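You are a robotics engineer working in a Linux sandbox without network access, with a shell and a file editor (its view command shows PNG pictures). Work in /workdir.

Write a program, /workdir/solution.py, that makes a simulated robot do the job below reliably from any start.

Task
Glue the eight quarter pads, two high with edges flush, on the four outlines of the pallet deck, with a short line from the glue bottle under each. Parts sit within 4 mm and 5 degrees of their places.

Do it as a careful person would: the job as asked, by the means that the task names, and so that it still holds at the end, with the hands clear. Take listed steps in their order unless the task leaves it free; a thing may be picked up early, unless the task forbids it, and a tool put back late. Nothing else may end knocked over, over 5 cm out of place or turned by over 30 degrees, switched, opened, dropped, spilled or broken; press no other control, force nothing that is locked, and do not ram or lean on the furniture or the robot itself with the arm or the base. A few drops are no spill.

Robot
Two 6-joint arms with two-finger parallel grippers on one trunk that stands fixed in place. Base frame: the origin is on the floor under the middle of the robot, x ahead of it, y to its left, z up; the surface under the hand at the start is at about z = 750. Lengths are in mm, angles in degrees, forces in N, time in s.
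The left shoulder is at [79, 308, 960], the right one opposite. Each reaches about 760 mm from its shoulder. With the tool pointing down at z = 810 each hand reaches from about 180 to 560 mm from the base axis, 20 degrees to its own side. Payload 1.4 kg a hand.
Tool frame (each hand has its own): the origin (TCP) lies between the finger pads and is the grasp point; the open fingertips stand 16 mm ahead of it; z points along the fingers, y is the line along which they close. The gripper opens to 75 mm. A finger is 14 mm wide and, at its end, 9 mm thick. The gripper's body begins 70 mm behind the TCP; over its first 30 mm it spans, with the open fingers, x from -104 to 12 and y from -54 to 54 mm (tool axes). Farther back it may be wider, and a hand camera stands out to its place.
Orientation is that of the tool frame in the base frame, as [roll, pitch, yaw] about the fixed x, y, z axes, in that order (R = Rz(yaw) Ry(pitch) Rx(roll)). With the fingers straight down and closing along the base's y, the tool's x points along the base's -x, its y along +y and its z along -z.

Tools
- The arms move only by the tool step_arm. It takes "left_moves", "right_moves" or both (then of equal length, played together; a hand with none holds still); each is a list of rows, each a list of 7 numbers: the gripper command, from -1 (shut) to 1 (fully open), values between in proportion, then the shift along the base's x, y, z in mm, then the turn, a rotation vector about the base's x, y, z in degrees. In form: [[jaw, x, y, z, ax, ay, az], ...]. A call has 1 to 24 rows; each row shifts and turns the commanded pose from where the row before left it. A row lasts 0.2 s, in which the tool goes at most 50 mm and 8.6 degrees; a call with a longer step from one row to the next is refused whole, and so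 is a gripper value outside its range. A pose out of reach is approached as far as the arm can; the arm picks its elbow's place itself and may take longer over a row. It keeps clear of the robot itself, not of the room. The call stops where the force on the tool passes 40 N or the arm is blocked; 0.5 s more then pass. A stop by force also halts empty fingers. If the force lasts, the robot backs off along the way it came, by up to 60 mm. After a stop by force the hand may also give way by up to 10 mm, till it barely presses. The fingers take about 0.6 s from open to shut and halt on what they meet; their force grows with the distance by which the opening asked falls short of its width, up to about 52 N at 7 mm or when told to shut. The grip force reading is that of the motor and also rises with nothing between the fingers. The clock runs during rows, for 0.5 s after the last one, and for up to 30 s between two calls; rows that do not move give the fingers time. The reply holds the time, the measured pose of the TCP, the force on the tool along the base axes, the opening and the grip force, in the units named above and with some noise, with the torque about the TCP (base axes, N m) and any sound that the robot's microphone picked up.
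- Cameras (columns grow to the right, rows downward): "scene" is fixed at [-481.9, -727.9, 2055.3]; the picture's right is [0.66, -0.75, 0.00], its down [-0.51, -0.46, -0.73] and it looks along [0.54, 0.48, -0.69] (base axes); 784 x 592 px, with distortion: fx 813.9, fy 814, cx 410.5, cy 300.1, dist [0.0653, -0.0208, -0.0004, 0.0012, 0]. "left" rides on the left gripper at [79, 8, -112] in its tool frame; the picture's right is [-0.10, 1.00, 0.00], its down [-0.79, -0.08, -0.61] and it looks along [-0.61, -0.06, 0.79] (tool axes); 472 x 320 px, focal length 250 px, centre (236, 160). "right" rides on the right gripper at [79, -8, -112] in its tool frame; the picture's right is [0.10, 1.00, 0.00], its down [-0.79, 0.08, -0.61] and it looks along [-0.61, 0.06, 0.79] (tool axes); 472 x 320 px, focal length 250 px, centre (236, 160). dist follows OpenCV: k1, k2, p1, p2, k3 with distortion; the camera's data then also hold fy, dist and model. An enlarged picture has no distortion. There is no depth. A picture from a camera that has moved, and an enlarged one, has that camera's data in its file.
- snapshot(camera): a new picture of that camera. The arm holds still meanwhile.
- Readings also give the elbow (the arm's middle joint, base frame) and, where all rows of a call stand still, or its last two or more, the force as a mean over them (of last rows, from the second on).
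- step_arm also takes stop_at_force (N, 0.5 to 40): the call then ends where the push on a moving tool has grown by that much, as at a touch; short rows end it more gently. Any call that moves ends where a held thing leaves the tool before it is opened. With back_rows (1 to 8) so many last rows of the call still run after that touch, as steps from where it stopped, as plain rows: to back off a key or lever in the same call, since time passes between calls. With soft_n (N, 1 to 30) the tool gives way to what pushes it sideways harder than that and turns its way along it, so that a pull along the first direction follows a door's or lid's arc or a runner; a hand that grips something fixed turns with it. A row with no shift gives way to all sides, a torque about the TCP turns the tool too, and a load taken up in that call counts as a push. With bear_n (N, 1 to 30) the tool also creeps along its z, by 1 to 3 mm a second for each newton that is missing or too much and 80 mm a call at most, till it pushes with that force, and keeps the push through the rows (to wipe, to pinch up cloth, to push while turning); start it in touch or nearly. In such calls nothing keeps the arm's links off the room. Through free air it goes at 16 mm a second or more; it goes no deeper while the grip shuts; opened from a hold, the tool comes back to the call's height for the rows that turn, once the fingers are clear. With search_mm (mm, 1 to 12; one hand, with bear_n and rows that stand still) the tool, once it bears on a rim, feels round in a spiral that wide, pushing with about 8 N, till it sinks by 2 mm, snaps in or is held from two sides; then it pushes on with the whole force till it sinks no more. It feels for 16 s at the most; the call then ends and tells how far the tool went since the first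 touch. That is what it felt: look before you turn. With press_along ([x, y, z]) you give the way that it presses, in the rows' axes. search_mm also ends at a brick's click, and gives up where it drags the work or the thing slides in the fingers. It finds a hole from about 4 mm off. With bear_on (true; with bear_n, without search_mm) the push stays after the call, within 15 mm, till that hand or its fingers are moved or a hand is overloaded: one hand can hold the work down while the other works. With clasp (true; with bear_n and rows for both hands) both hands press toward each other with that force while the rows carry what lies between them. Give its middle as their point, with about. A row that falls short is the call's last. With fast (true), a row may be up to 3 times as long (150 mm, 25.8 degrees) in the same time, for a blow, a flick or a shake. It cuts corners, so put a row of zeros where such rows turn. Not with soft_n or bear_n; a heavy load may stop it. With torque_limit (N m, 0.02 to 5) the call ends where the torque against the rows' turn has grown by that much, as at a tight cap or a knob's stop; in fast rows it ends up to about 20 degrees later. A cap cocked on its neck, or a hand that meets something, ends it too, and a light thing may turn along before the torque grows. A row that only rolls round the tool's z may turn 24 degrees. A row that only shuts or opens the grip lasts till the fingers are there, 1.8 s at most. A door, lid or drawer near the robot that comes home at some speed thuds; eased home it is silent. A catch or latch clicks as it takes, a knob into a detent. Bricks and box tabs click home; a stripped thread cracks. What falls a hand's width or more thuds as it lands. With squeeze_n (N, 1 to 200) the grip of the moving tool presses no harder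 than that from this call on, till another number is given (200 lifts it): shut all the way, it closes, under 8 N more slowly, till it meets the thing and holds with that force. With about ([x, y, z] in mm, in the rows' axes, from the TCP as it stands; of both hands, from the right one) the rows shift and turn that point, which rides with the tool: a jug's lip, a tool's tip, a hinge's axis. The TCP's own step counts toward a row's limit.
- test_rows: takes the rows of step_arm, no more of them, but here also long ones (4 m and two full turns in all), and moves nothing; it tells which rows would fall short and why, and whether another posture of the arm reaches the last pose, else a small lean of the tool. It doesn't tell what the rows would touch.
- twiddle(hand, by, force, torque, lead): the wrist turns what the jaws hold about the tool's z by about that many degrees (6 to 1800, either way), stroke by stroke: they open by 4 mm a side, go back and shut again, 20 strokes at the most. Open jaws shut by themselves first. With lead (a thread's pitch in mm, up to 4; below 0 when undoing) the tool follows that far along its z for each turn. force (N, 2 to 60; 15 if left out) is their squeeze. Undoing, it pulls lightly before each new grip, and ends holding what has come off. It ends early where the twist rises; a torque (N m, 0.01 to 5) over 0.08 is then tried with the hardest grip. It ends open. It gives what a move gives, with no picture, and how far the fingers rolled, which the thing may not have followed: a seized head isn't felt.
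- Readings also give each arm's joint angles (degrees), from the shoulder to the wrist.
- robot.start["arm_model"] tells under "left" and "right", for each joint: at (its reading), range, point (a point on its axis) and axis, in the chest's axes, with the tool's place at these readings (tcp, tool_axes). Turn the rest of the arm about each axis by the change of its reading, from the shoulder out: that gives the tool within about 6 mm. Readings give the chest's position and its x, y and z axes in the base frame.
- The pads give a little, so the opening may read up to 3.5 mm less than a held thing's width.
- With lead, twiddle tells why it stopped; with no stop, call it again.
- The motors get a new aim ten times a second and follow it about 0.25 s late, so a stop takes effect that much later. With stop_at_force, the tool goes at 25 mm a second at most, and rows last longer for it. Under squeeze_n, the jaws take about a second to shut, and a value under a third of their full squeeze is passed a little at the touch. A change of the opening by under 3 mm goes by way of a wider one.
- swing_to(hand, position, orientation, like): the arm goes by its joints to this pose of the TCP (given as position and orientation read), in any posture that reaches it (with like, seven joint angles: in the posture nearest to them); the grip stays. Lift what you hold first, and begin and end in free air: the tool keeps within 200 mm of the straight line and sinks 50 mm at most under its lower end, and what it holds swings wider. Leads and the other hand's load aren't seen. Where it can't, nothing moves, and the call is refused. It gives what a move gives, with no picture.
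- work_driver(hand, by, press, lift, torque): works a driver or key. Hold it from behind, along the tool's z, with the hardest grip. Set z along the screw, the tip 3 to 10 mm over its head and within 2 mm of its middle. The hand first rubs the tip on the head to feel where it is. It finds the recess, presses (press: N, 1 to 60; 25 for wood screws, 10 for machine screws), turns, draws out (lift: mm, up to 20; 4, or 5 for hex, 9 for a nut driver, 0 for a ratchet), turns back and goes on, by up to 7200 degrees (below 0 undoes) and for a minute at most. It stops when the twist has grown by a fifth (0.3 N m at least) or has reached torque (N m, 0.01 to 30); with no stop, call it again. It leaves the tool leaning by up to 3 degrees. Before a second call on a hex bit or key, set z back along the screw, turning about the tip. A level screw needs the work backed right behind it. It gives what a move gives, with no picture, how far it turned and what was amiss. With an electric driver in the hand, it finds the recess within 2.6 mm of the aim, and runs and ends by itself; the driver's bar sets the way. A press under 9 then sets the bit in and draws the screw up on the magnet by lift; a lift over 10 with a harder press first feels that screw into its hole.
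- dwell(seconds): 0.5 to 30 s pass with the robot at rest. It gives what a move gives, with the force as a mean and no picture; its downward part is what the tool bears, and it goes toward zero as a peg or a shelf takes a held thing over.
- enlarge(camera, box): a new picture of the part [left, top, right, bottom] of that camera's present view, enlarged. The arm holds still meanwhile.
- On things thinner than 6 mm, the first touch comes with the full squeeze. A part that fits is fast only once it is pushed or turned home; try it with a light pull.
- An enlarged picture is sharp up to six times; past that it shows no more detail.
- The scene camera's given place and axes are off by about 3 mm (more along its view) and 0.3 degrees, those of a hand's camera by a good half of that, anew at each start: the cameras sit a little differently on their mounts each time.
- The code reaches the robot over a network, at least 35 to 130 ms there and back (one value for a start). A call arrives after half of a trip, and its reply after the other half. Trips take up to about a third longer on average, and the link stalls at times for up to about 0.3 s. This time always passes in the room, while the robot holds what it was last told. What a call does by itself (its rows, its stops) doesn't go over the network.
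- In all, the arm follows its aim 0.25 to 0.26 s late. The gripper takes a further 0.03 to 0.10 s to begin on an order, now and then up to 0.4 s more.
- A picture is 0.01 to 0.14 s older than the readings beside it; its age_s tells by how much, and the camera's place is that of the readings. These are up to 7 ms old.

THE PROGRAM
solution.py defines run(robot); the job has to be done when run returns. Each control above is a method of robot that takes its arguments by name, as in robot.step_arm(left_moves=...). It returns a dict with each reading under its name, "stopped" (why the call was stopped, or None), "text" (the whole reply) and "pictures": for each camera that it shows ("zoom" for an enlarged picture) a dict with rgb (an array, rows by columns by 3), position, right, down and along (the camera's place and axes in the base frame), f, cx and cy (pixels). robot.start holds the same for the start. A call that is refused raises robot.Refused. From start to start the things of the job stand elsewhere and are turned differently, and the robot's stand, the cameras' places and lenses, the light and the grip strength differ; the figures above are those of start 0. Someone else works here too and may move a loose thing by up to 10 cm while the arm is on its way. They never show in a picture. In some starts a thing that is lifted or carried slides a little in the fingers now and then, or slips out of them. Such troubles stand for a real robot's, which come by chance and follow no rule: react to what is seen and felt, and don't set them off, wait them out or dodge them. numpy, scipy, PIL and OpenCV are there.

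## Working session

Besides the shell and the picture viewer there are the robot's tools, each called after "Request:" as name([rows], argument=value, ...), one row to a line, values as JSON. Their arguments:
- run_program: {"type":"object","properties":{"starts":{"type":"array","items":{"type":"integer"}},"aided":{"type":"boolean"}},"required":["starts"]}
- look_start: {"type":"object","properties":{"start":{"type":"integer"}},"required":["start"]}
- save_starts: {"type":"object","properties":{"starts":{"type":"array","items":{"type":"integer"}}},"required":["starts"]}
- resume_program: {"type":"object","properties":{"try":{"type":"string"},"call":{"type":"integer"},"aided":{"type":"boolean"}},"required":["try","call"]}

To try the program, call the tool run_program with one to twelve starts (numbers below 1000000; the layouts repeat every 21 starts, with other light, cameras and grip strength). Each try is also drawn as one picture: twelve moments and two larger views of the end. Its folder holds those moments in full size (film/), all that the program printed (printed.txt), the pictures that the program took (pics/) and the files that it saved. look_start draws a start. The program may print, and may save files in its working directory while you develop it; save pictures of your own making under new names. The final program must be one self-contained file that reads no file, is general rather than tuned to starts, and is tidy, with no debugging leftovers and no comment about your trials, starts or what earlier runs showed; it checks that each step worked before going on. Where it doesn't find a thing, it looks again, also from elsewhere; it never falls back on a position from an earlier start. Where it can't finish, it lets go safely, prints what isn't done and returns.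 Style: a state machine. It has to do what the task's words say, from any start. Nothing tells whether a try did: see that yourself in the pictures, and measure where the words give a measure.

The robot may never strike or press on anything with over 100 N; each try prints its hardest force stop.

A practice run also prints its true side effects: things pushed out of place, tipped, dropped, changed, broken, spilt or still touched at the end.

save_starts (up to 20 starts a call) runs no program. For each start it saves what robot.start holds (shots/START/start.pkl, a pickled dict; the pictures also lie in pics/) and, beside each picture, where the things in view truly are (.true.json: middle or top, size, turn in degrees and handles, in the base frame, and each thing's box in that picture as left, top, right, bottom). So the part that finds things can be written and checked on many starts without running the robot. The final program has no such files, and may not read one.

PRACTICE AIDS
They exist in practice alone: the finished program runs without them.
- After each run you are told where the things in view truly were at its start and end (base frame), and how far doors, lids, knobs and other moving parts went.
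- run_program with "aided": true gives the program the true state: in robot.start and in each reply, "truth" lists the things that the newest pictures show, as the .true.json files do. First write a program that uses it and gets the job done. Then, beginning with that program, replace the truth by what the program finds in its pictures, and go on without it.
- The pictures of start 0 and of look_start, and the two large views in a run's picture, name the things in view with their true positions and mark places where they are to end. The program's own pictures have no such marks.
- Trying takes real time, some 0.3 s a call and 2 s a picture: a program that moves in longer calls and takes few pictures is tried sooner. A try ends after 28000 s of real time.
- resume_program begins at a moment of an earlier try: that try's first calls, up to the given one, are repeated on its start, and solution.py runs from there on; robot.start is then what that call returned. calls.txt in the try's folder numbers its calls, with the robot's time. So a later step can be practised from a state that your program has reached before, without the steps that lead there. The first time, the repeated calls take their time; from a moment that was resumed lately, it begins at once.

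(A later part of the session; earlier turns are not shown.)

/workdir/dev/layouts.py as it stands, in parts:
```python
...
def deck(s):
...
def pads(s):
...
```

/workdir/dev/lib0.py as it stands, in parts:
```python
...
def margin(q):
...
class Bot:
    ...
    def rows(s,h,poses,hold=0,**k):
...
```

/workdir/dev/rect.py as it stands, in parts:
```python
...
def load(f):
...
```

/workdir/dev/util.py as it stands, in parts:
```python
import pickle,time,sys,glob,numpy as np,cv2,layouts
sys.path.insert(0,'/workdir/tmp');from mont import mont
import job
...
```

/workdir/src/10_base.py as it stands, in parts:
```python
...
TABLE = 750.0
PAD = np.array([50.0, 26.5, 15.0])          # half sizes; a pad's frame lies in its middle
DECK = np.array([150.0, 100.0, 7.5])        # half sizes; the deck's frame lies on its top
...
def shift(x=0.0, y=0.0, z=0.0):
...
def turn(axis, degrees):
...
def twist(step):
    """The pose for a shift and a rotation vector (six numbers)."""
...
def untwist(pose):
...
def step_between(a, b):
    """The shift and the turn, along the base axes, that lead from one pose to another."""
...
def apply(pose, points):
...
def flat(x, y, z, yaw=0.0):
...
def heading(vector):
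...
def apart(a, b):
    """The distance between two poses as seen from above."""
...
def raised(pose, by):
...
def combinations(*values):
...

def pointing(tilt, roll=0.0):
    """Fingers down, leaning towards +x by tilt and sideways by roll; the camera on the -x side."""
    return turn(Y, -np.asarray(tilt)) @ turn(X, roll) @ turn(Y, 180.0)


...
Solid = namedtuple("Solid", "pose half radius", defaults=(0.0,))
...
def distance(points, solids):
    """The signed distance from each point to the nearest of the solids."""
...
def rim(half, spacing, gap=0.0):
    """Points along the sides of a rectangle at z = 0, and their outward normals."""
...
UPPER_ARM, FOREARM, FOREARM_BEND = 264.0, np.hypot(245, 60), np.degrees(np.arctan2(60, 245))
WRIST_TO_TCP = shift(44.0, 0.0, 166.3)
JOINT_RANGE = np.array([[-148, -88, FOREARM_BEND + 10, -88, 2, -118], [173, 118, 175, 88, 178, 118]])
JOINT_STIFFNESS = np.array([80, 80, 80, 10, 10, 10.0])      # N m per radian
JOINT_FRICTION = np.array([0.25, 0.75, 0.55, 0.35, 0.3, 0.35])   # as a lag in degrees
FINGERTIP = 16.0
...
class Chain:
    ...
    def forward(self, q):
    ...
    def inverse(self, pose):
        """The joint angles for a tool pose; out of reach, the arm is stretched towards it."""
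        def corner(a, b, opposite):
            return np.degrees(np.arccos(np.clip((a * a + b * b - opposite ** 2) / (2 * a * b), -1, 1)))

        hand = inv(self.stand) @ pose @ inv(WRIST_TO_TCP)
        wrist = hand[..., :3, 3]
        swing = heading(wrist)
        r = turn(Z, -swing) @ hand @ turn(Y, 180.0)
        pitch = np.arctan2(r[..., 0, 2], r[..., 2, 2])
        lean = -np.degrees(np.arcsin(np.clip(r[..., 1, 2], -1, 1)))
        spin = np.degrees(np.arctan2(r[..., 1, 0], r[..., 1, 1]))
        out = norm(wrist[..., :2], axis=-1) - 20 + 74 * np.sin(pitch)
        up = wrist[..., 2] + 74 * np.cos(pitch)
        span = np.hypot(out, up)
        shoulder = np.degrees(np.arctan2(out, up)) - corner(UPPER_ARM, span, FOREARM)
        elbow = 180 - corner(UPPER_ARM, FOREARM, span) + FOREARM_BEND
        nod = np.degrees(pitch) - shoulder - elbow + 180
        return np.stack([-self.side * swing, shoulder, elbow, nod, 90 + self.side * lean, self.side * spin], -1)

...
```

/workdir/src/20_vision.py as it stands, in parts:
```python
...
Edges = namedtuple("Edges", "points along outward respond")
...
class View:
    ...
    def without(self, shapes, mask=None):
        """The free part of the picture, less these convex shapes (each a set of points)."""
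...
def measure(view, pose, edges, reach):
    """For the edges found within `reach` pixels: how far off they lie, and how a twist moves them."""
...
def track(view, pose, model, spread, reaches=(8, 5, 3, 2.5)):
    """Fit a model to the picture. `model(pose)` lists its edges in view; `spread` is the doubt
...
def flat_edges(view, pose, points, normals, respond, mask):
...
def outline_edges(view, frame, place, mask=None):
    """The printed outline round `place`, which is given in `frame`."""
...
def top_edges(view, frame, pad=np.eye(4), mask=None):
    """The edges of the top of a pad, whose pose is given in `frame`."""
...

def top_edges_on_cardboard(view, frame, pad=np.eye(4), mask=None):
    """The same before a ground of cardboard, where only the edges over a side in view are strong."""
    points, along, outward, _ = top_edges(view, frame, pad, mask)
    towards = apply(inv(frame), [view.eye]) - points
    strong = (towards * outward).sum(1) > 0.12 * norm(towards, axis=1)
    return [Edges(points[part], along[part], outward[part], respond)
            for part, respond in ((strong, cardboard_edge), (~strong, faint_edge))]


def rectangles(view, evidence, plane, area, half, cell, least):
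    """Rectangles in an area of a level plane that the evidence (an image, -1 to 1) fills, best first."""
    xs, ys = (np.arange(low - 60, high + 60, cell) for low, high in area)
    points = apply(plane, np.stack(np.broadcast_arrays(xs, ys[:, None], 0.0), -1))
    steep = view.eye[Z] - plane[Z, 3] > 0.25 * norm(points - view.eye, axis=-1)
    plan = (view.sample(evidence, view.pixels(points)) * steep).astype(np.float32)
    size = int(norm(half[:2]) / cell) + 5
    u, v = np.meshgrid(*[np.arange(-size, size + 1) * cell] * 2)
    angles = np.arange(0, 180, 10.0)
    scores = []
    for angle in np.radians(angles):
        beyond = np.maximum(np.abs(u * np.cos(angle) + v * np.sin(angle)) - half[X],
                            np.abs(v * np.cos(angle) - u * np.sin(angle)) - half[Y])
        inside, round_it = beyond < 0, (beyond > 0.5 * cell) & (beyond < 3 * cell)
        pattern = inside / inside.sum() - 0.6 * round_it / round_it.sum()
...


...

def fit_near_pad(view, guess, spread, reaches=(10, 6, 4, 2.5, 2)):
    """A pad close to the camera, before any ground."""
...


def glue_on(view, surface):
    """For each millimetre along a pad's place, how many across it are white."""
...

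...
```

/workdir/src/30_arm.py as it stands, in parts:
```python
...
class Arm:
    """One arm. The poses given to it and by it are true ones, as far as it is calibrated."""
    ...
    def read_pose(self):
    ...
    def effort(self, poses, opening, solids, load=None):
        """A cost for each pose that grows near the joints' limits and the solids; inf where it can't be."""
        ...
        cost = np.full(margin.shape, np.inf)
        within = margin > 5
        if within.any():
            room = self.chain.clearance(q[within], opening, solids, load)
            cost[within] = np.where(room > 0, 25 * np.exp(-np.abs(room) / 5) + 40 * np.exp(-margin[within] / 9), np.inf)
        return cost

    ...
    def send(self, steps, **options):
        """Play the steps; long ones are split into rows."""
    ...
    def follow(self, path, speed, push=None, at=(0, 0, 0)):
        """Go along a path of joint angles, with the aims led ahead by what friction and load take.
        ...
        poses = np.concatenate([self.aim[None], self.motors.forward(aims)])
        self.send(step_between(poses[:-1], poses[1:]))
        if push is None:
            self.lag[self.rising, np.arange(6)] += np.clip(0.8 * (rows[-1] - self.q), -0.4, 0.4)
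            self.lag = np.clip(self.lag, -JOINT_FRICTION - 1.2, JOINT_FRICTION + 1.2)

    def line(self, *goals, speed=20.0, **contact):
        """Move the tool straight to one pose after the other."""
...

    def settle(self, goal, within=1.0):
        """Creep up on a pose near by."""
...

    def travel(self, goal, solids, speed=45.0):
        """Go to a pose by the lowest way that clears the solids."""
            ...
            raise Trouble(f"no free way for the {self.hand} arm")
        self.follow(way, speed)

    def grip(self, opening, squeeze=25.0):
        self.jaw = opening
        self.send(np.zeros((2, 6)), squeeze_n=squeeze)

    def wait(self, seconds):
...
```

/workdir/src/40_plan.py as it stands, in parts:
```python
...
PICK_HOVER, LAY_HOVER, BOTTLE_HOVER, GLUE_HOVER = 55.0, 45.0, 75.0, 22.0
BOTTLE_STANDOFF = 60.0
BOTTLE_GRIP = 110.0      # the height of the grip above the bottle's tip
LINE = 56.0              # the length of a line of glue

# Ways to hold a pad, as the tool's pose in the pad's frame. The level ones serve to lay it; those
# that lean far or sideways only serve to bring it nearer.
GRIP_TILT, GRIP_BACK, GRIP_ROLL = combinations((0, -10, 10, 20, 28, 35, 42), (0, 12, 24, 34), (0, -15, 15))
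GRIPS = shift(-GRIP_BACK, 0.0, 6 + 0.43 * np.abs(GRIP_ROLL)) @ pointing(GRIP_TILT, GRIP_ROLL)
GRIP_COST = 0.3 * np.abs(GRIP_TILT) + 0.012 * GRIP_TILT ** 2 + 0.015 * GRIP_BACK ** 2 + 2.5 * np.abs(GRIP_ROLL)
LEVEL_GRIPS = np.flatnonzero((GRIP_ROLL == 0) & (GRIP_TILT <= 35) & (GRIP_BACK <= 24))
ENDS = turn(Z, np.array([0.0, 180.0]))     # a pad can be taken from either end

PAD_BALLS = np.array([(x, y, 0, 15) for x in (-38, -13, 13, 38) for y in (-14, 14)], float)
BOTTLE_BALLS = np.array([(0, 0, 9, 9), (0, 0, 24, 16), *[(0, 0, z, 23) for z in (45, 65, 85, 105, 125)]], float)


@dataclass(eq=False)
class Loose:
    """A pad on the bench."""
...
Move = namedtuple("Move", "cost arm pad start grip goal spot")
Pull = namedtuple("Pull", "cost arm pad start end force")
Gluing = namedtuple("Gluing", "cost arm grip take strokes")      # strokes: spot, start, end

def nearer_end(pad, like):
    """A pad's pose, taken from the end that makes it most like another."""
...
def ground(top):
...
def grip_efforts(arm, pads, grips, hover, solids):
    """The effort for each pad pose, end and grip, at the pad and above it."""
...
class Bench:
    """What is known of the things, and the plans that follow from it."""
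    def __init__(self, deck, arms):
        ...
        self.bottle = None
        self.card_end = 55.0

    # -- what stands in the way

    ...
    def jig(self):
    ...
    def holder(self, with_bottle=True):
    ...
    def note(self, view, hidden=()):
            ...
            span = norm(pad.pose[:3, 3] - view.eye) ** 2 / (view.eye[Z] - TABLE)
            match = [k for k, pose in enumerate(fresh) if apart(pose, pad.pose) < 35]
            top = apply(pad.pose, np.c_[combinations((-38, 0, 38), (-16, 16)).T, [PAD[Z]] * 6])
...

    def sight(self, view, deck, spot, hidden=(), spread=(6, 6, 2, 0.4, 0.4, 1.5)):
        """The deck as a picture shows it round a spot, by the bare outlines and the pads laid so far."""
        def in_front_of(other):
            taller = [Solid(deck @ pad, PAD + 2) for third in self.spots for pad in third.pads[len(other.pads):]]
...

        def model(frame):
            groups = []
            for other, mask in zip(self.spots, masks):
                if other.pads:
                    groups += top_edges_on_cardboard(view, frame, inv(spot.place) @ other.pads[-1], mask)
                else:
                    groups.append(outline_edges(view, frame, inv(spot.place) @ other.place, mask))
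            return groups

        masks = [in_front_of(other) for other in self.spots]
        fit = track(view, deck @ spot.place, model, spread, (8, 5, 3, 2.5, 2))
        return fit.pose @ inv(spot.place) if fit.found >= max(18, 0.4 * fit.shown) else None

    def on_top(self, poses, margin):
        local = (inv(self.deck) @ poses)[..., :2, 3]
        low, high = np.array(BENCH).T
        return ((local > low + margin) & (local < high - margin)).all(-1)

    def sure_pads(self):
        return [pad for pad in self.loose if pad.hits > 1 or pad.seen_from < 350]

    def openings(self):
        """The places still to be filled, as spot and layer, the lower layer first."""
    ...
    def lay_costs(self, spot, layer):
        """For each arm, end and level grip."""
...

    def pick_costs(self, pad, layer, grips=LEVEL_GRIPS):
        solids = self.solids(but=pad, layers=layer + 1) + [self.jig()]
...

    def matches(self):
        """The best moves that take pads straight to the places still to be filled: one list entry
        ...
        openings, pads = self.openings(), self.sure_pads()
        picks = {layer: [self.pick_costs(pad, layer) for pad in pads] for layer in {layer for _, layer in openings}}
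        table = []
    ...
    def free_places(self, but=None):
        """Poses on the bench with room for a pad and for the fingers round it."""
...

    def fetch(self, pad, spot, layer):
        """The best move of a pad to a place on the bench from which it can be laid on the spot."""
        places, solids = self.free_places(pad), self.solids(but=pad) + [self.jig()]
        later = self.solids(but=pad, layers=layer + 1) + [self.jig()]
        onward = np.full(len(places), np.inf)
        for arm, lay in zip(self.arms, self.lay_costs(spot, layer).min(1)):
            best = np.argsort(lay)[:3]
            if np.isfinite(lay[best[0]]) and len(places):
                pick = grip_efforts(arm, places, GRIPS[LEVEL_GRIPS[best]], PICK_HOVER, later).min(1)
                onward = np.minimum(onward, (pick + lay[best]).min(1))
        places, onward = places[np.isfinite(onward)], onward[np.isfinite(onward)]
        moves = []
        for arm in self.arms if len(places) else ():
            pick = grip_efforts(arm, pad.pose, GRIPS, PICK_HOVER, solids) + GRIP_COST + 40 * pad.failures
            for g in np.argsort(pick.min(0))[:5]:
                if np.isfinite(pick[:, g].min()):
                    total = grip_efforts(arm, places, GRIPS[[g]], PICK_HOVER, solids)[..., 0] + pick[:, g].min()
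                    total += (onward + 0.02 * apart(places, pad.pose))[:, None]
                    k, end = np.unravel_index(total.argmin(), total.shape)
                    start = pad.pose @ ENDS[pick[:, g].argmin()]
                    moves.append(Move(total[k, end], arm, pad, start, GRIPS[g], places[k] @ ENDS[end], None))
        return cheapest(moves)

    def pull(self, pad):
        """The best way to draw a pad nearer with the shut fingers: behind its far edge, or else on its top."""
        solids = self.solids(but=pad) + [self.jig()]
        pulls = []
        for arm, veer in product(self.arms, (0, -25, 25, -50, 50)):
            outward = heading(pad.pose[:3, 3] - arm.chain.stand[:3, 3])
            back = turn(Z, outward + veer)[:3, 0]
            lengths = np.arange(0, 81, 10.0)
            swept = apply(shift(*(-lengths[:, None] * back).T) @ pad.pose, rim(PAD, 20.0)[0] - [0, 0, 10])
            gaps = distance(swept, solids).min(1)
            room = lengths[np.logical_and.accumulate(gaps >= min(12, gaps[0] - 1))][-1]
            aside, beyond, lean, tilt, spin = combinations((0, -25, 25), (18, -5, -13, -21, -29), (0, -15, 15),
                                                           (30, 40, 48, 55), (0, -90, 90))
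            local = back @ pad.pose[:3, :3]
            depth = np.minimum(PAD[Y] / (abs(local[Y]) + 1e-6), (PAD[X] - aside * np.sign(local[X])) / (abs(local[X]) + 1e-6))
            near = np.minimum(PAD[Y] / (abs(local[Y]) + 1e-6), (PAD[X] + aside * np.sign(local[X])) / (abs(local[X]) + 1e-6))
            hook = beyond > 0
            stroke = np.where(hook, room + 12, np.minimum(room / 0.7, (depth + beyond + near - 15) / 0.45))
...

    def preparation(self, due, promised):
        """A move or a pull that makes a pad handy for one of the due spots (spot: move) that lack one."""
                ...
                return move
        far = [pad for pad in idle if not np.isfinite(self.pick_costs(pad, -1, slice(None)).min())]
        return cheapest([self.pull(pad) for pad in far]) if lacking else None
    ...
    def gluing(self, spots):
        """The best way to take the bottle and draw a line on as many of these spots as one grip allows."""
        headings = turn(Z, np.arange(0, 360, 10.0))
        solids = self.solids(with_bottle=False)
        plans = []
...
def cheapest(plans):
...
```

```bash
cd /workdir; cat > dev/ed.py <<'E'
def sub(path,a,b):
    path='/workdir/'+path;s=open(path).read();assert a in s,(path,a);open(path,'w').write(s.replace(a,b,1))
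def between(path,a,b,new):
    "replace from the start of a up to (not including) b"
    path='/workdir/'+path;s=open(path).read();i=s.index(a);j=s.index(b,i+1) if b else len(s);open(path,'w').write(s[:i]+new+s[j:])
B,V,A,P,J=['src/'+n for n in ('10_base.py','20_vision.py','30_arm.py','40_plan.py','50_job.py')]
E
cd dev; python - <<'E'
from ed import *
sub(B,'''        span = np.hypot(out, up)
''','''        span = np.minimum(np.hypot(out, up), LONGEST_SPAN)
''')
sub(B,'''JOINT_RANGE = np.array([[-148, -88, FOREARM_BEND + 10, -88, 2, -118], [173, 118, 175, 88, 178, 118]])''','''LONGEST_SPAN = 513.5        # from shoulder to forearm's end; the elbow is never quite straight
JOINT_RANGE = np.array([[-148, -88, FOREARM_BEND + 12, -86, 3, -117], [173, 118, 173, 86, 177, 117]])''')
sub(B,'''def pointing(tilt, roll=0.0):
    """Fingers down, leaning towards +x by tilt and sideways by roll; the camera on the -x side."""
    return turn(Y, -np.asarray(tilt)) @ turn(X, roll) @ turn(Y, 180.0)''','''def pointing(tilt):
    """Fingers down and leaning towards +x by tilt, with the camera on the -x side."""
    return turn(Y, 180.0 - np.asarray(tilt))''')
# ---- vision
between(V,'def top_edges_on_cardboard','def rectangles','''def by_contrast(view, frame, edges):
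    """Split the edges of a top into strong ones, over a side face in view, and those that may be faint."""
    points, along, outward, _ = edges
    towards = apply(inv(frame), [view.eye]) - points
    strong = (towards * outward).sum(1) > 0.12 * norm(towards, axis=1)
    return [Edges(points[part], along[part], outward[part], respond)
            for part, respond in ((strong, cardboard_edge), (~strong, faint_edge))]


''')
between(V,'def fit_near_pad','def glue_on','''def fit_held_pad(view, guess):
    """The pad between the fingers, where it should be or else slid some way."""
    def model(pose):
        return by_contrast(view, pose, top_edges(view, pose))

    fits = [track(view, guess, model, (2, 3, 1.5, 1, 1.5, 1.5), (10, 6, 4, 2.5, 2))]
    if fits[0].found < 0.9 * fits[0].shown:
        slides = product((0, -6, 6), (0, -8), (0, -10, 10))
        fits += [track(view, guess @ twist([x, 0, z, 0, pitch, 0]), model, (6, 3, 6, 1, 8, 1.5), (20, 12, 6, 4, 2.5, 2))
                 for x, z, pitch in slides]
    fit = max(fits, key=lambda fit: fit.found - 0.5 * fit.shown + 2 * (fit is fits[0]))
    return fit if fit.found >= max(22, 0.65 * fit.shown) else None


def pad_has_slid(view, pose, tolerance):
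    """Whether the near end of a held pad is farther than so many pixels from where it was."""
    edges = by_contrast(view, pose, top_edges(view, pose))[0]
    if len(edges.points) < 6:
        return False
    offsets, _ = measure(view, pose, edges, tolerance + 4)
    return (np.abs(offsets) < tolerance).sum() < 0.5 * len(edges.points)


''')
# ---- arm
sub(A,'''        self.send(step_between(poses[:-1], poses[1:]))
        if push is None:
            self.lag[self.rising, np.arange(6)] += np.clip(0.8 * (rows[-1] - self.q), -0.4, 0.4)
            self.lag = np.clip(self.lag, -JOINT_FRICTION - 1.2, JOINT_FRICTION + 1.2)
''','''        self.send(np.vstack([step_between(poses[:-1], poses[1:]), np.zeros((1, 6))]))
        if push is None:
            self.lag[self.rising, np.arange(6)] += np.clip(rows[-1] - self.q, -0.5, 0.5)
            usual = np.array([-JOINT_FRICTION, JOINT_FRICTION])
            self.lag = np.clip(self.lag, usual - 1.3, usual + 1.3)
''')
between(A,'    def settle(','    def travel(','''    def settle(self, goal, within):
        """Make up for what the last move fell short of its goal."""
        for _ in range(3):
            if norm(step_between(self.pose, goal)[:3]) > within:
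                self.line(goal, speed=8.0)

    def above(self, goal, height):
        """The pose from which the shoulder alone lowers the tool to the goal."""
        q = self.chain.inverse(goal)
        q[1] -= np.degrees(height / (norm(goal[:2, 3] - self.chain.stand[:2, 3]) - 20))
        return self.chain.forward(q)

    def touch_down(self, goal, force):
        """From just above: trim the wrist, which sticks least, then lower by the shoulder alone."""
        joints, needs = np.eye(6)[[1, 3, 4, 5]], [X, Y, Z, 5]
        for attempt in range(6):
            q = self.q
            effects = step_between(self.pose[None].repeat(4, 0), self.chain.forward(q + 0.01 * joints))[:, needs] / 0.01
            turns = np.linalg.solve(effects.T, step_between(self.pose, goal)[needs])
            if norm(turns[1:] @ effects[1:]) < 0.6 + 0.15 * attempt or attempt == 5:
                break
            turns[np.abs(turns) < [0, 0.1, 0.15, 0.5]] = 0
            self.follow(np.array([q, q + turns[1:] @ joints[1:]]), 8.0)
        self.follow(np.array([q, q + (turns[0] + 0.15) * joints[0]]), 3.0, push=(0, 0, -force))

''')
sub(A,'''        self.follow(way, speed)
''','''        self.follow(way, speed)
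        if np.abs(self.q - way[-1]).max() > 2.5:     # the robot's aim isn't what it was taken to be
            self.lag = np.array([-JOINT_FRICTION, JOINT_FRICTION])
            self.aim = self.motors.forward(self.motors.inverse(self.read_pose()) + self.lag[self.rising, np.arange(6)])
            self.line(goal)
''')
sub(A,'''            cost[within] = np.where(room > 0, 25 * np.exp(-np.abs(room) / 5) + 40 * np.exp(-margin[within] / 9), np.inf)
''','''            strain = 30 * np.exp(-margin[within] / 7) + 40 * np.exp((JOINT_RANGE[0, 2] - q[within, 2]) / 12)
            cost[within] = np.where(room > 0, 25 * np.exp(-np.abs(room) / 5) + strain, np.inf)
''')
sub(A,"within = margin > 5","within = margin > 3")
# ---- plan
between(P,'# Ways to hold a pad','ENDS =','''# Ways to hold a pad, as the tool's pose in the pad's frame.
GRIP_TILT, GRIP_BACK = combinations((0, -10, -20, 10, 20, 28, 35, 42), (0, -20, 12, 24, 34))
GRIPS = shift(-GRIP_BACK, 0.0, 6.0) @ pointing(GRIP_TILT)
GRIP_COST = 0.3 * np.abs(GRIP_TILT) + 0.012 * GRIP_TILT ** 2 + 0.015 * GRIP_BACK ** 2 + 20 * (GRIP_BACK < 0)
LAY_GRIPS = np.flatnonzero((GRIP_TILT <= 35) & (GRIP_BACK <= 24))     # the others only bring it nearer

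# Where a fingertip can draw a pad along: at its sides (with their normals) or, pressing, on its top.
PULL_POINTS = np.array([*[(x, y * PAD[Y], 0, y) for x in (-36, -15, 0, 15, 36) for y in (-1, 1)],
                        *[(x * PAD[X], 0, x, 0) for x in (-1, 1)],
                        *[(x, y, 0, 0) for x in (-34, -12, 12, 34) for y in (-16, 0, 16)]])
DRAG = 0.55              # the share of a pressing fingertip's way that the pad follows
''')
s=open('/workdir/'+P).read().replace('LEVEL_GRIPS','LAY_GRIPS');open('/workdir/'+P,'w').write(s)
sub(P,'"cost arm pad start end force"','"cost arm pad start end force result"')
sub(P,'''def nearer_end(''','''def overlap(pad, other):
    return distance(apply(pad, [(-24, 0, 0), (0, 0, 0), (24, 0, 0)]), [Solid(other, PAD)]).min() < 12


def towed(pad, points, ways, step, count):
    """The poses that a pad passes, when it is drawn by these points of it along these ways."""
    x, y = points.T
    poses = [np.tile(pad, (len(points), 1, 1))]
    for _ in range(count):
        u, v = step * np.einsum("nij,ni->jn", poses[-1][:, :2, :2], ways)
        spin = (x * v - y * u) / (32.0 ** 2 + x * x + y * y)
        poses.append(poses[-1] @ flat(u + spin * y, v - spin * x, 0.0, np.degrees(spin)))
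    return np.array(poses)


def nearer_end(''')
sub(P,"if apart(pose, pad.pose) < 35]","if overlap(pose, pad.pose)]")
between(P,'        def in_front_of(other):','    def on_top','''        def model(frame):
            groups = by_contrast(view, frame, flat_edges(view, frame, apply(local, points), normals, None, masks[0]))
            for other in self.spots:
                groups.append(outline_edges(view, frame, local @ other.place, masks[0]))
                if other.pads:
                    edges = top_edges(view, frame, local @ other.pads[-1], masks[len(other.pads)])
                    groups.append(by_contrast(view, frame, edges)[0])
            return groups

        local, (points, normals) = inv(spot.place), rim(DECK, 5.0, 5.0)
        masks = [self.clear_above(view, layer, hidden) for layer in range(3)]
        fit = track(view, self.deck @ spot.place, model, (2.5, 2.5, 1.5, 0.3, 0.3, 0.5), (8, 5, 3, 2, 2))
        return fit.pose @ local if fit.found >= max(25, 0.45 * fit.shown) else None

    def clear_above(self, view, layer, hidden=()):
        """The part of a picture in which nothing stands before so many layers of pads."""
        taller = [Solid(self.deck @ pad, PAD + 0.5) for spot in self.spots for pad in spot.pads[layer:]]
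        return view.without([*hidden, *map(shape_of, taller + self.holder()[2:])])

''')
sub(P,"def sight(self, view, deck, spot, hidden=(), spread=(6, 6, 2, 0.4, 0.4, 1.5)):","def sight(self, view, spot, hidden=()):")
sub(P,"by the bare outlines and the pads laid so far","by its edges, its outlines and the pads laid so far")
between(P,'    def pick_costs','    def matches','''    def pick_costs(self, poses, but, layers, grips=slice(None)):
        """For each arm, pose of the pad, end and grip."""
        solids = self.solids(but=but, layers=layers) + [self.jig()]
        costs = np.array([grip_efforts(arm, poses, GRIPS[grips], PICK_HOVER, solids) for arm in self.arms])
        return np.where(costs < self.daring, costs, np.inf)

''')
sub(P,"[self.pick_costs(pad, layer) for pad in pads]","[self.pick_costs(pad.pose, pad, layer + 1, LAY_GRIPS) + 40 * pad.failures for pad in pads]\n                ")
sub(P,"        self.card_end = 55.0\n","        self.card_end = 55.0\n        self.daring = CAREFUL     # the most effort that a pick may take\n")
sub(P,"BOTTLE_STANDOFF = 60.0\n","BOTTLE_STANDOFF = 60.0\nCAREFUL = 24.0           # an effort up to which a pick is a sure thing\n")
between(P,'    def fetch(','    def preparation','''    def fetch(self, pad, spot, layer):
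        """The best move of a pad to a place on the bench from which it can be laid on the spot."""
        picks = self.pick_costs(pad.pose, pad, 0) + GRIP_COST + 40 * pad.failures
        if not np.isfinite(picks.min()):
            return None
        places, lays = self.free_places(pad), self.lay_costs(spot, layer).min(1)
        best = np.unique(np.argsort(lays)[:, :3])
        onward = (self.pick_costs(places, pad, layer + 1, LAY_GRIPS[best]).min(2) + lays[:, None, best]).min((0, 2))
        places, onward = places[np.isfinite(onward)], onward[np.isfinite(onward)]
        moves, solids = [], self.solids(but=pad) + [self.jig()]
        for arm, pick in zip(self.arms, picks):
            for g in np.argsort(pick.min(0))[:6]:
                if np.isfinite(pick[:, g].min()) and len(places):
                    total = grip_efforts(arm, places, GRIPS[[g]], PICK_HOVER, solids)[..., 0] + pick[:, g].min()
                    total += (onward + 0.02 * apart(places, pad.pose))[:, None]
                    k, end = np.unravel_index(total.argmin(), total.shape)
                    start = pad.pose @ ENDS[pick[:, g].argmin()]
                    moves.append(Move(total[k, end], arm, pad, start, GRIPS[g], places[k] @ ENDS[end], None))
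        return cheapest(moves)

    def awkwardness(self, poses, pad):
        """How hard a pad would be to pick in each of these poses; where it can't be, how far out it lies."""
        outward = poses[:, :2, 3] - np.array([arm.chain.stand[:2, 3] for arm in self.arms])[:, None]
        reach = norm(outward, axis=-1)
        beyond = (reach - 130 * np.abs((outward * poses[:, :2, X]).sum(-1)) / reach).min(0)
        picks = (self.pick_costs(poses, pad, 0) + 0.3 * GRIP_COST).min((0, 2, 3))
        return np.minimum(picks, 60 + np.maximum(beyond - 470, 0))

    def pull(self, pad):
        """The best way to draw a pad along with the shut fingers, so that it gets easier to pick."""
        solids = self.solids(but=pad) + [self.jig()]
        k, angle = combinations(range(len(PULL_POINTS)), np.arange(0, 360, 22.5))
        points, normals = np.split(PULL_POINTS[k.astype(int)], 2, 1)
        hooked, local = normals.any(1), turn(Z, angle)[:, :2, X]
        ways = local @ pad.pose[:2, :2].T
        poses, lengths = towed(pad.pose, points, ways, 12.0, 6), 12.0 * np.arange(7)[:, None]
        gaps = distance(apply(poses, rim(PAD, 20.0)[0] - [0, 0, 10]), solids).min(-1)
        facing = np.einsum("snij,nj,ni->sn", poses[..., :2, :2], normals, ways) < -0.75
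        ahead = ((PAD[:2] - points * np.sign(local)) / (np.abs(local) + 1e-6)).min(1)
        fine = (gaps >= np.minimum(10, gaps[0] - 1)) & self.on_top(poses, 25.0)
        fine &= np.where(hooked, facing, lengths * (1 / DRAG - 1) < ahead - 24)
        steps, cases = np.nonzero(np.logical_and.accumulate(fine) & (lengths > 0))
        nearer = np.min([apart(poses[steps, cases], arm.chain.stand) - apart(pad.pose, arm.chain.stand) for arm in self.arms], 0)
        keep = (nearer < 5) & ((steps % 2 == 0) | (steps < 4))
        steps, cases = steps[keep], cases[keep]
        gain = self.awkwardness(pad.pose[None], pad) - self.awkwardness(poses[steps, cases], pad) if len(steps) else steps
        pulls = []
        for n in np.argsort(-gain - 15 * hooked[cases]):
            case, hook = cases[n], hooked[cases[n]]
            if gain[n] < 4 or len(pulls) > 8:
                continue
            lean, tilt, spin = combinations((0, -15, 15), (0, 15, 30, 40, 48, 55), (0, -85, 85, -105, 105))
            standoff = np.outer(14 + 0.003 * tilt ** 2, normals[case])
            tips = apply(pad.pose, np.c_[points[case] + standoff, PAD[Z] + (-3 + 0 * tilt if hook else 0.12 * tilt)])
            stroke = shift(*ways[case] * (12.0 * steps[n] + 6 if hook else 12.0 * steps[n] / DRAG))
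            for arm in self.arms:
                outward = heading(tips - arm.chain.stand[:3, 3]) + lean
                start = flat(*tips.T, outward) @ pointing(tilt) @ turn(Z, spin) @ shift(z=-FINGERTIP)
                cost = 0.1 * tilt + 40 * pad.failures - gain[n] - 15 * hook
                cost += np.max([arm.effort(pose, 0.0, solids + [ground(TABLE)])
                                for pose in (start, stroke @ start, raised(start, 30.0))], 0)
                best = cost.argmin()
                if np.isfinite(cost[best]):
                    pulls.append(Pull(cost[best], arm, pad, start[best], stroke @ start[best], 3.0 * (not hook), poses[steps[n], case]))
        return cheapest(pulls)

''')
sub(P,"far = [pad for pad in idle if not np.isfinite(self.pick_costs(pad, -1, slice(None)).min())]","far = [pad for pad in idle if not np.isfinite(self.pick_costs(pad.pose, pad, 0).min())]")
sub(P,'''    def preparation(self''','''    def next_task(self, wet):
        """What to do next, given the spots with wet glue: a Move, a Pull, a Gluing or nothing."""
        for self.daring in (CAREFUL, np.inf):
            moves = dict(zip(self.openings(), self.matches()))
            next_up = {spot: move for (spot, layer), move in moves.items() if layer == len(spot.pads)}
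            ready = [next_up[spot] for spot in wet if next_up.get(spot)]
            if ready:
                return ready[0]
            due = {spot: move for spot, move in next_up.items() if not spot.pads} or next_up
            task = self.preparation(due, [move.pad for move in moves.values() if move])
            task = task or self.gluing([spot for spot, move in due.items() if move])
            if task:
                return task
        return None

    def preparation(self''')
sub(P,'''        headings = turn(Z, np.arange(0, 360, 10.0))
''','''        if self.bottle is None or not spots:
            return None
        headings = turn(Z, np.arange(0, 360, 10.0))
''')
E
cat > t_plan.py <<'E'
from util import *
class RB: start=pickle.load(open('../shots/0/start.pkl','rb'))
def gname(g):
    k=np.abs(GRIPS-g).sum((1,2)).argmin();return f'{GRIP_TILT[k]:.0f}/{GRIP_BACK[k]:.0f}'
for s in map(int,sys.argv[1:]) if sys.argv[1:] else range(21):
    D=layouts.deck(s);arms=[a for a in (Arm(RB,'left'),Arm(RB,'right')) if apart(a.chain.stand,D)<670]
    b=Bench(D,arms);b.bottle=D@shift(90,180,-5);b.loose=[Loose(p,100,3) for p in layouts.pads(s)];o=[];t0=time.process_time();wet=[];tm=0
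    for it in range(40):
        if not b.openings(): break
        t=time.process_time();f=b.next_task(wet);tm=max(tm,time.process_time()-t);d='!' if b.daring>100 else ''
        if not f: o.append('STUCK'+str([p.pose[:2,3].round() for p in b.loose]));break
        if isinstance(f,Gluing): wet=[x[0] for x in f.strokes];o.append(f'{d}G{f.arm.hand[0]}{len(wet)}')
        elif isinstance(f,Pull):
            o.append(f'{d}{"P" if f.force else "H"}{f.arm.hand[0]}{f.pad.pose[:2,3].round().astype(int)}{apart(f.result,f.pad.pose):.0f}mm{abs(untwist(inv(f.result)@f.pad.pose)[5]):.0f}d');f.pad.pose=f.result
        elif f.spot: o.append(f'{d}{f.arm.hand[0]}{gname(f.grip)}:{f.cost:.0f}');f.spot.pads.append(f.goal);wet.remove(f.spot);b.loose.remove(f.pad)
        else: o.append(f'{d}F{f.arm.hand[0]}{f.pad.pose[:2,3].round().astype(int)}{gname(f.grip)}');f.pad.pose=f.goal
    print(s,' '.join(o),f'| {tm:.1f} {time.process_time()-t0:.0f}s',flush=True)
E
./build.sh; export OMP_NUM_THREADS=1; (timeout 550 python t_plan.py 0 1 2 3 4 5 6 7 8 9 10 > ../tmp/p1.txt 2>&1 &  timeout 550 python t_plan.py 11 12 13 14 15 16 17 18 19 20 > ../tmp/p2.txt 2>&1; wait); cat ../tmp/p1.txt ../tmp/p2.txt
```

```text
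0 Gl4 l-10/0:26 l28/24:40 l0/0:5 r10/0:9 Pl[634 294]58mm39d Hr[ 694 -111]71mm12d Gl4 l35/24:59 r35/24:61 l0/0:1 r10/12:25 | 0.7 2s
1 Gl4 l0/0:13 r28/0:22 l0/0:0 r0/0:4 Hr[637 -94]24mm37d Hl[619 269]24mm37d Gl4 l28/0:22 r35/12:34 l0/0:2 r10/0:6 | 0.9 3s
2 Gl4 l20/12:23 r35/12:37 l0/0:1 r10/0:8 Gl4 l35/0:34 l28/0:21 l10/12:11 r10/12:14 | 0.3 1s
3 Gl4 l35/0:32 l35/24:52 l0/0:2 r10/0:8 Hr[ 704 -144]24mm37d Fr[ 685 -129]42/24 Hl[662 191]38mm26d Fl[650 227]35/24 Gl4 l20/12:19 l35/0:33 l0/0:1 r20/0:20 | 0.8 4s
4 Gl4 l-10/0:8 l20/0:12 l-20/0:25 l0/0:1 Hl[640 438]41mm26d Hl[478 603]24mm37d Gl4 l35/-20:72 l35/12:38 l20/24:29 l10/0:8 | 3.5 7s
5 Gl4 l0/0:5 l10/24:17 l0/0:0 r20/12:17 Pr[687   4]43mm24d Fr[647 -12]42/24 Hl[616 464]52mm44d Gl4 l0/24:16 l28/0:23 l10/0:7 l10/0:8 | 0.8 3s
6 Gl4 l-10/0:9 l10/0:7 l0/0:0 r10/0:8 Hr[686  -8]41mm26d Fr[650  11]42/34 Hl[599 462]72mm0d Hr[ 649 -170]41mm26d Gl4 l0/0:2 l10/0:15 l0/0:4 r28/12:27 | 0.9 3s
7 Gl4 l0/0:1 l10/0:6 l0/-20:57 l0/0:1 Hl[560 526]34mm14d Gl4 l35/12:35 l20/0:16 l-10/0:11 l10/0:10 | 0.9 2s
8 Gr4 l28/12:29 r-10/0:22 l0/0:2 r0/0:1 Fl[651 114]28/34 Hr[ 676 -210]41mm26d Gr4 l-10/0:13 r35/12:35 l0/0:1 r0/0:3 | 0.4 2s
9 Gl3 l0/0:0 l0/12:5 l0/0:1 STUCK[array([ 39., 506.]), array([493., 167.]), array([ 93., 613.]), array([528., 245.]), array([564., 532.])] | 0.3 1s
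10 Gl4 l-10/0:10 r28/12:31 r35/12:38 r0/0:4 Hl[656 320]52mm44d Hl[673 116]34mm14d Fl[648 139]35/34 Gl4 l28/12:29 r-20/0:37 l0/0:2 r10/0:6 | 0.6 2s
11 Gl4 l0/0:17 r20/0:16 l0/0:1 r0/0:1 Hr[ 687 -168]52mm44d Gl4 l28/12:31 r35/24:43 l0/0:1 r0/0:2 | 0.5 2s
12 Gl4 l-10/0:8 r28/12:31 l10/0:8 r0/0:4 Hl[668 345]52mm44d Hl[666  95]42mm19d Fl[656 136]42/12 Pr[ 759 -145]43mm24d Fr[ 716 -146]42/34 Gl4 l35/0:32 r35/12:35 l0/0:1 r10/0:7 | 0.9 4s
13 Gl4 l0/0:5 r28/0:24 l0/0:2 r0/0:4 Hr[609 -66]34mm14d Gl4 l20/0:36 r35/12:36 l0/0:0 r10/0:6 | 0.4 2s
14 Gl4 l28/0:23 r28/0:23 l0/0:2 r0/0:1 Hl[637 361]41mm26d Gl4 l28/0:22 r35/0:30 l20/0:14 r0/0:2 | 0.7 2s
15 Gl4 l10/0:7 l20/12:17 l0/0:1 l10/0:6 Fr[ 489 -144]0/0 Fl[644 388]42/24 Hr[650 -89]52mm44d Hl[602 599]20mm27d Fl[620 590]42/24 Gl4 l0/0:2 l0/0:6 l0/0:1 r35/12:35 | 1.0 4s
16 Gr4 l-10/0:13 r-10/0:18 l-10/24:29 r0/0:3 Hl[629 195]17mm18d Hr[ 643 -226]41mm26d Gr4 l28/24:46 r28/12:29 l0/0:1 r0/0:3 | 0.9 3s
17 Gl4 l-10/0:22 l20/12:17 l0/0:1 r10/0:9 Hr[ 595 -189]72mm0d Hl[729  87]9mm8d Gl3 l20/0:13 l0/0:3 r10/0:17 STUCK[array([733.,  79.])] | 1.9 7s
18 Gl4 l10/0:9 l20/0:15 l0/0:0 r0/0:9 Fl[654 143]42/34 Hr[724  -8]22mm8d Gl3 l0/12:5 l0/0:2 r10/0:8 STUCK[array([724.,  14.])] | 1.7 6s
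19 Gl4 l0/12:5 r35/24:42 l0/0:3 r0/0:4 Hl[603 243]20mm27d Hr[ 656 -252]72mm0d Gl4 l-10/0:23 r28/0:28 l0/0:11 r10/0:6 | 1.6 4s
20 Gl4 l10/0:10 l10/0:8 l0/0:0 r10/0:9 Hr[713 -81]71mm12d Fr[646 -59]42/24 Hl[594 214]42mm19d Gl4 l-10/0:21 l10/0:13 l0/0:3 r20/0:14 | 0.8 2s
```

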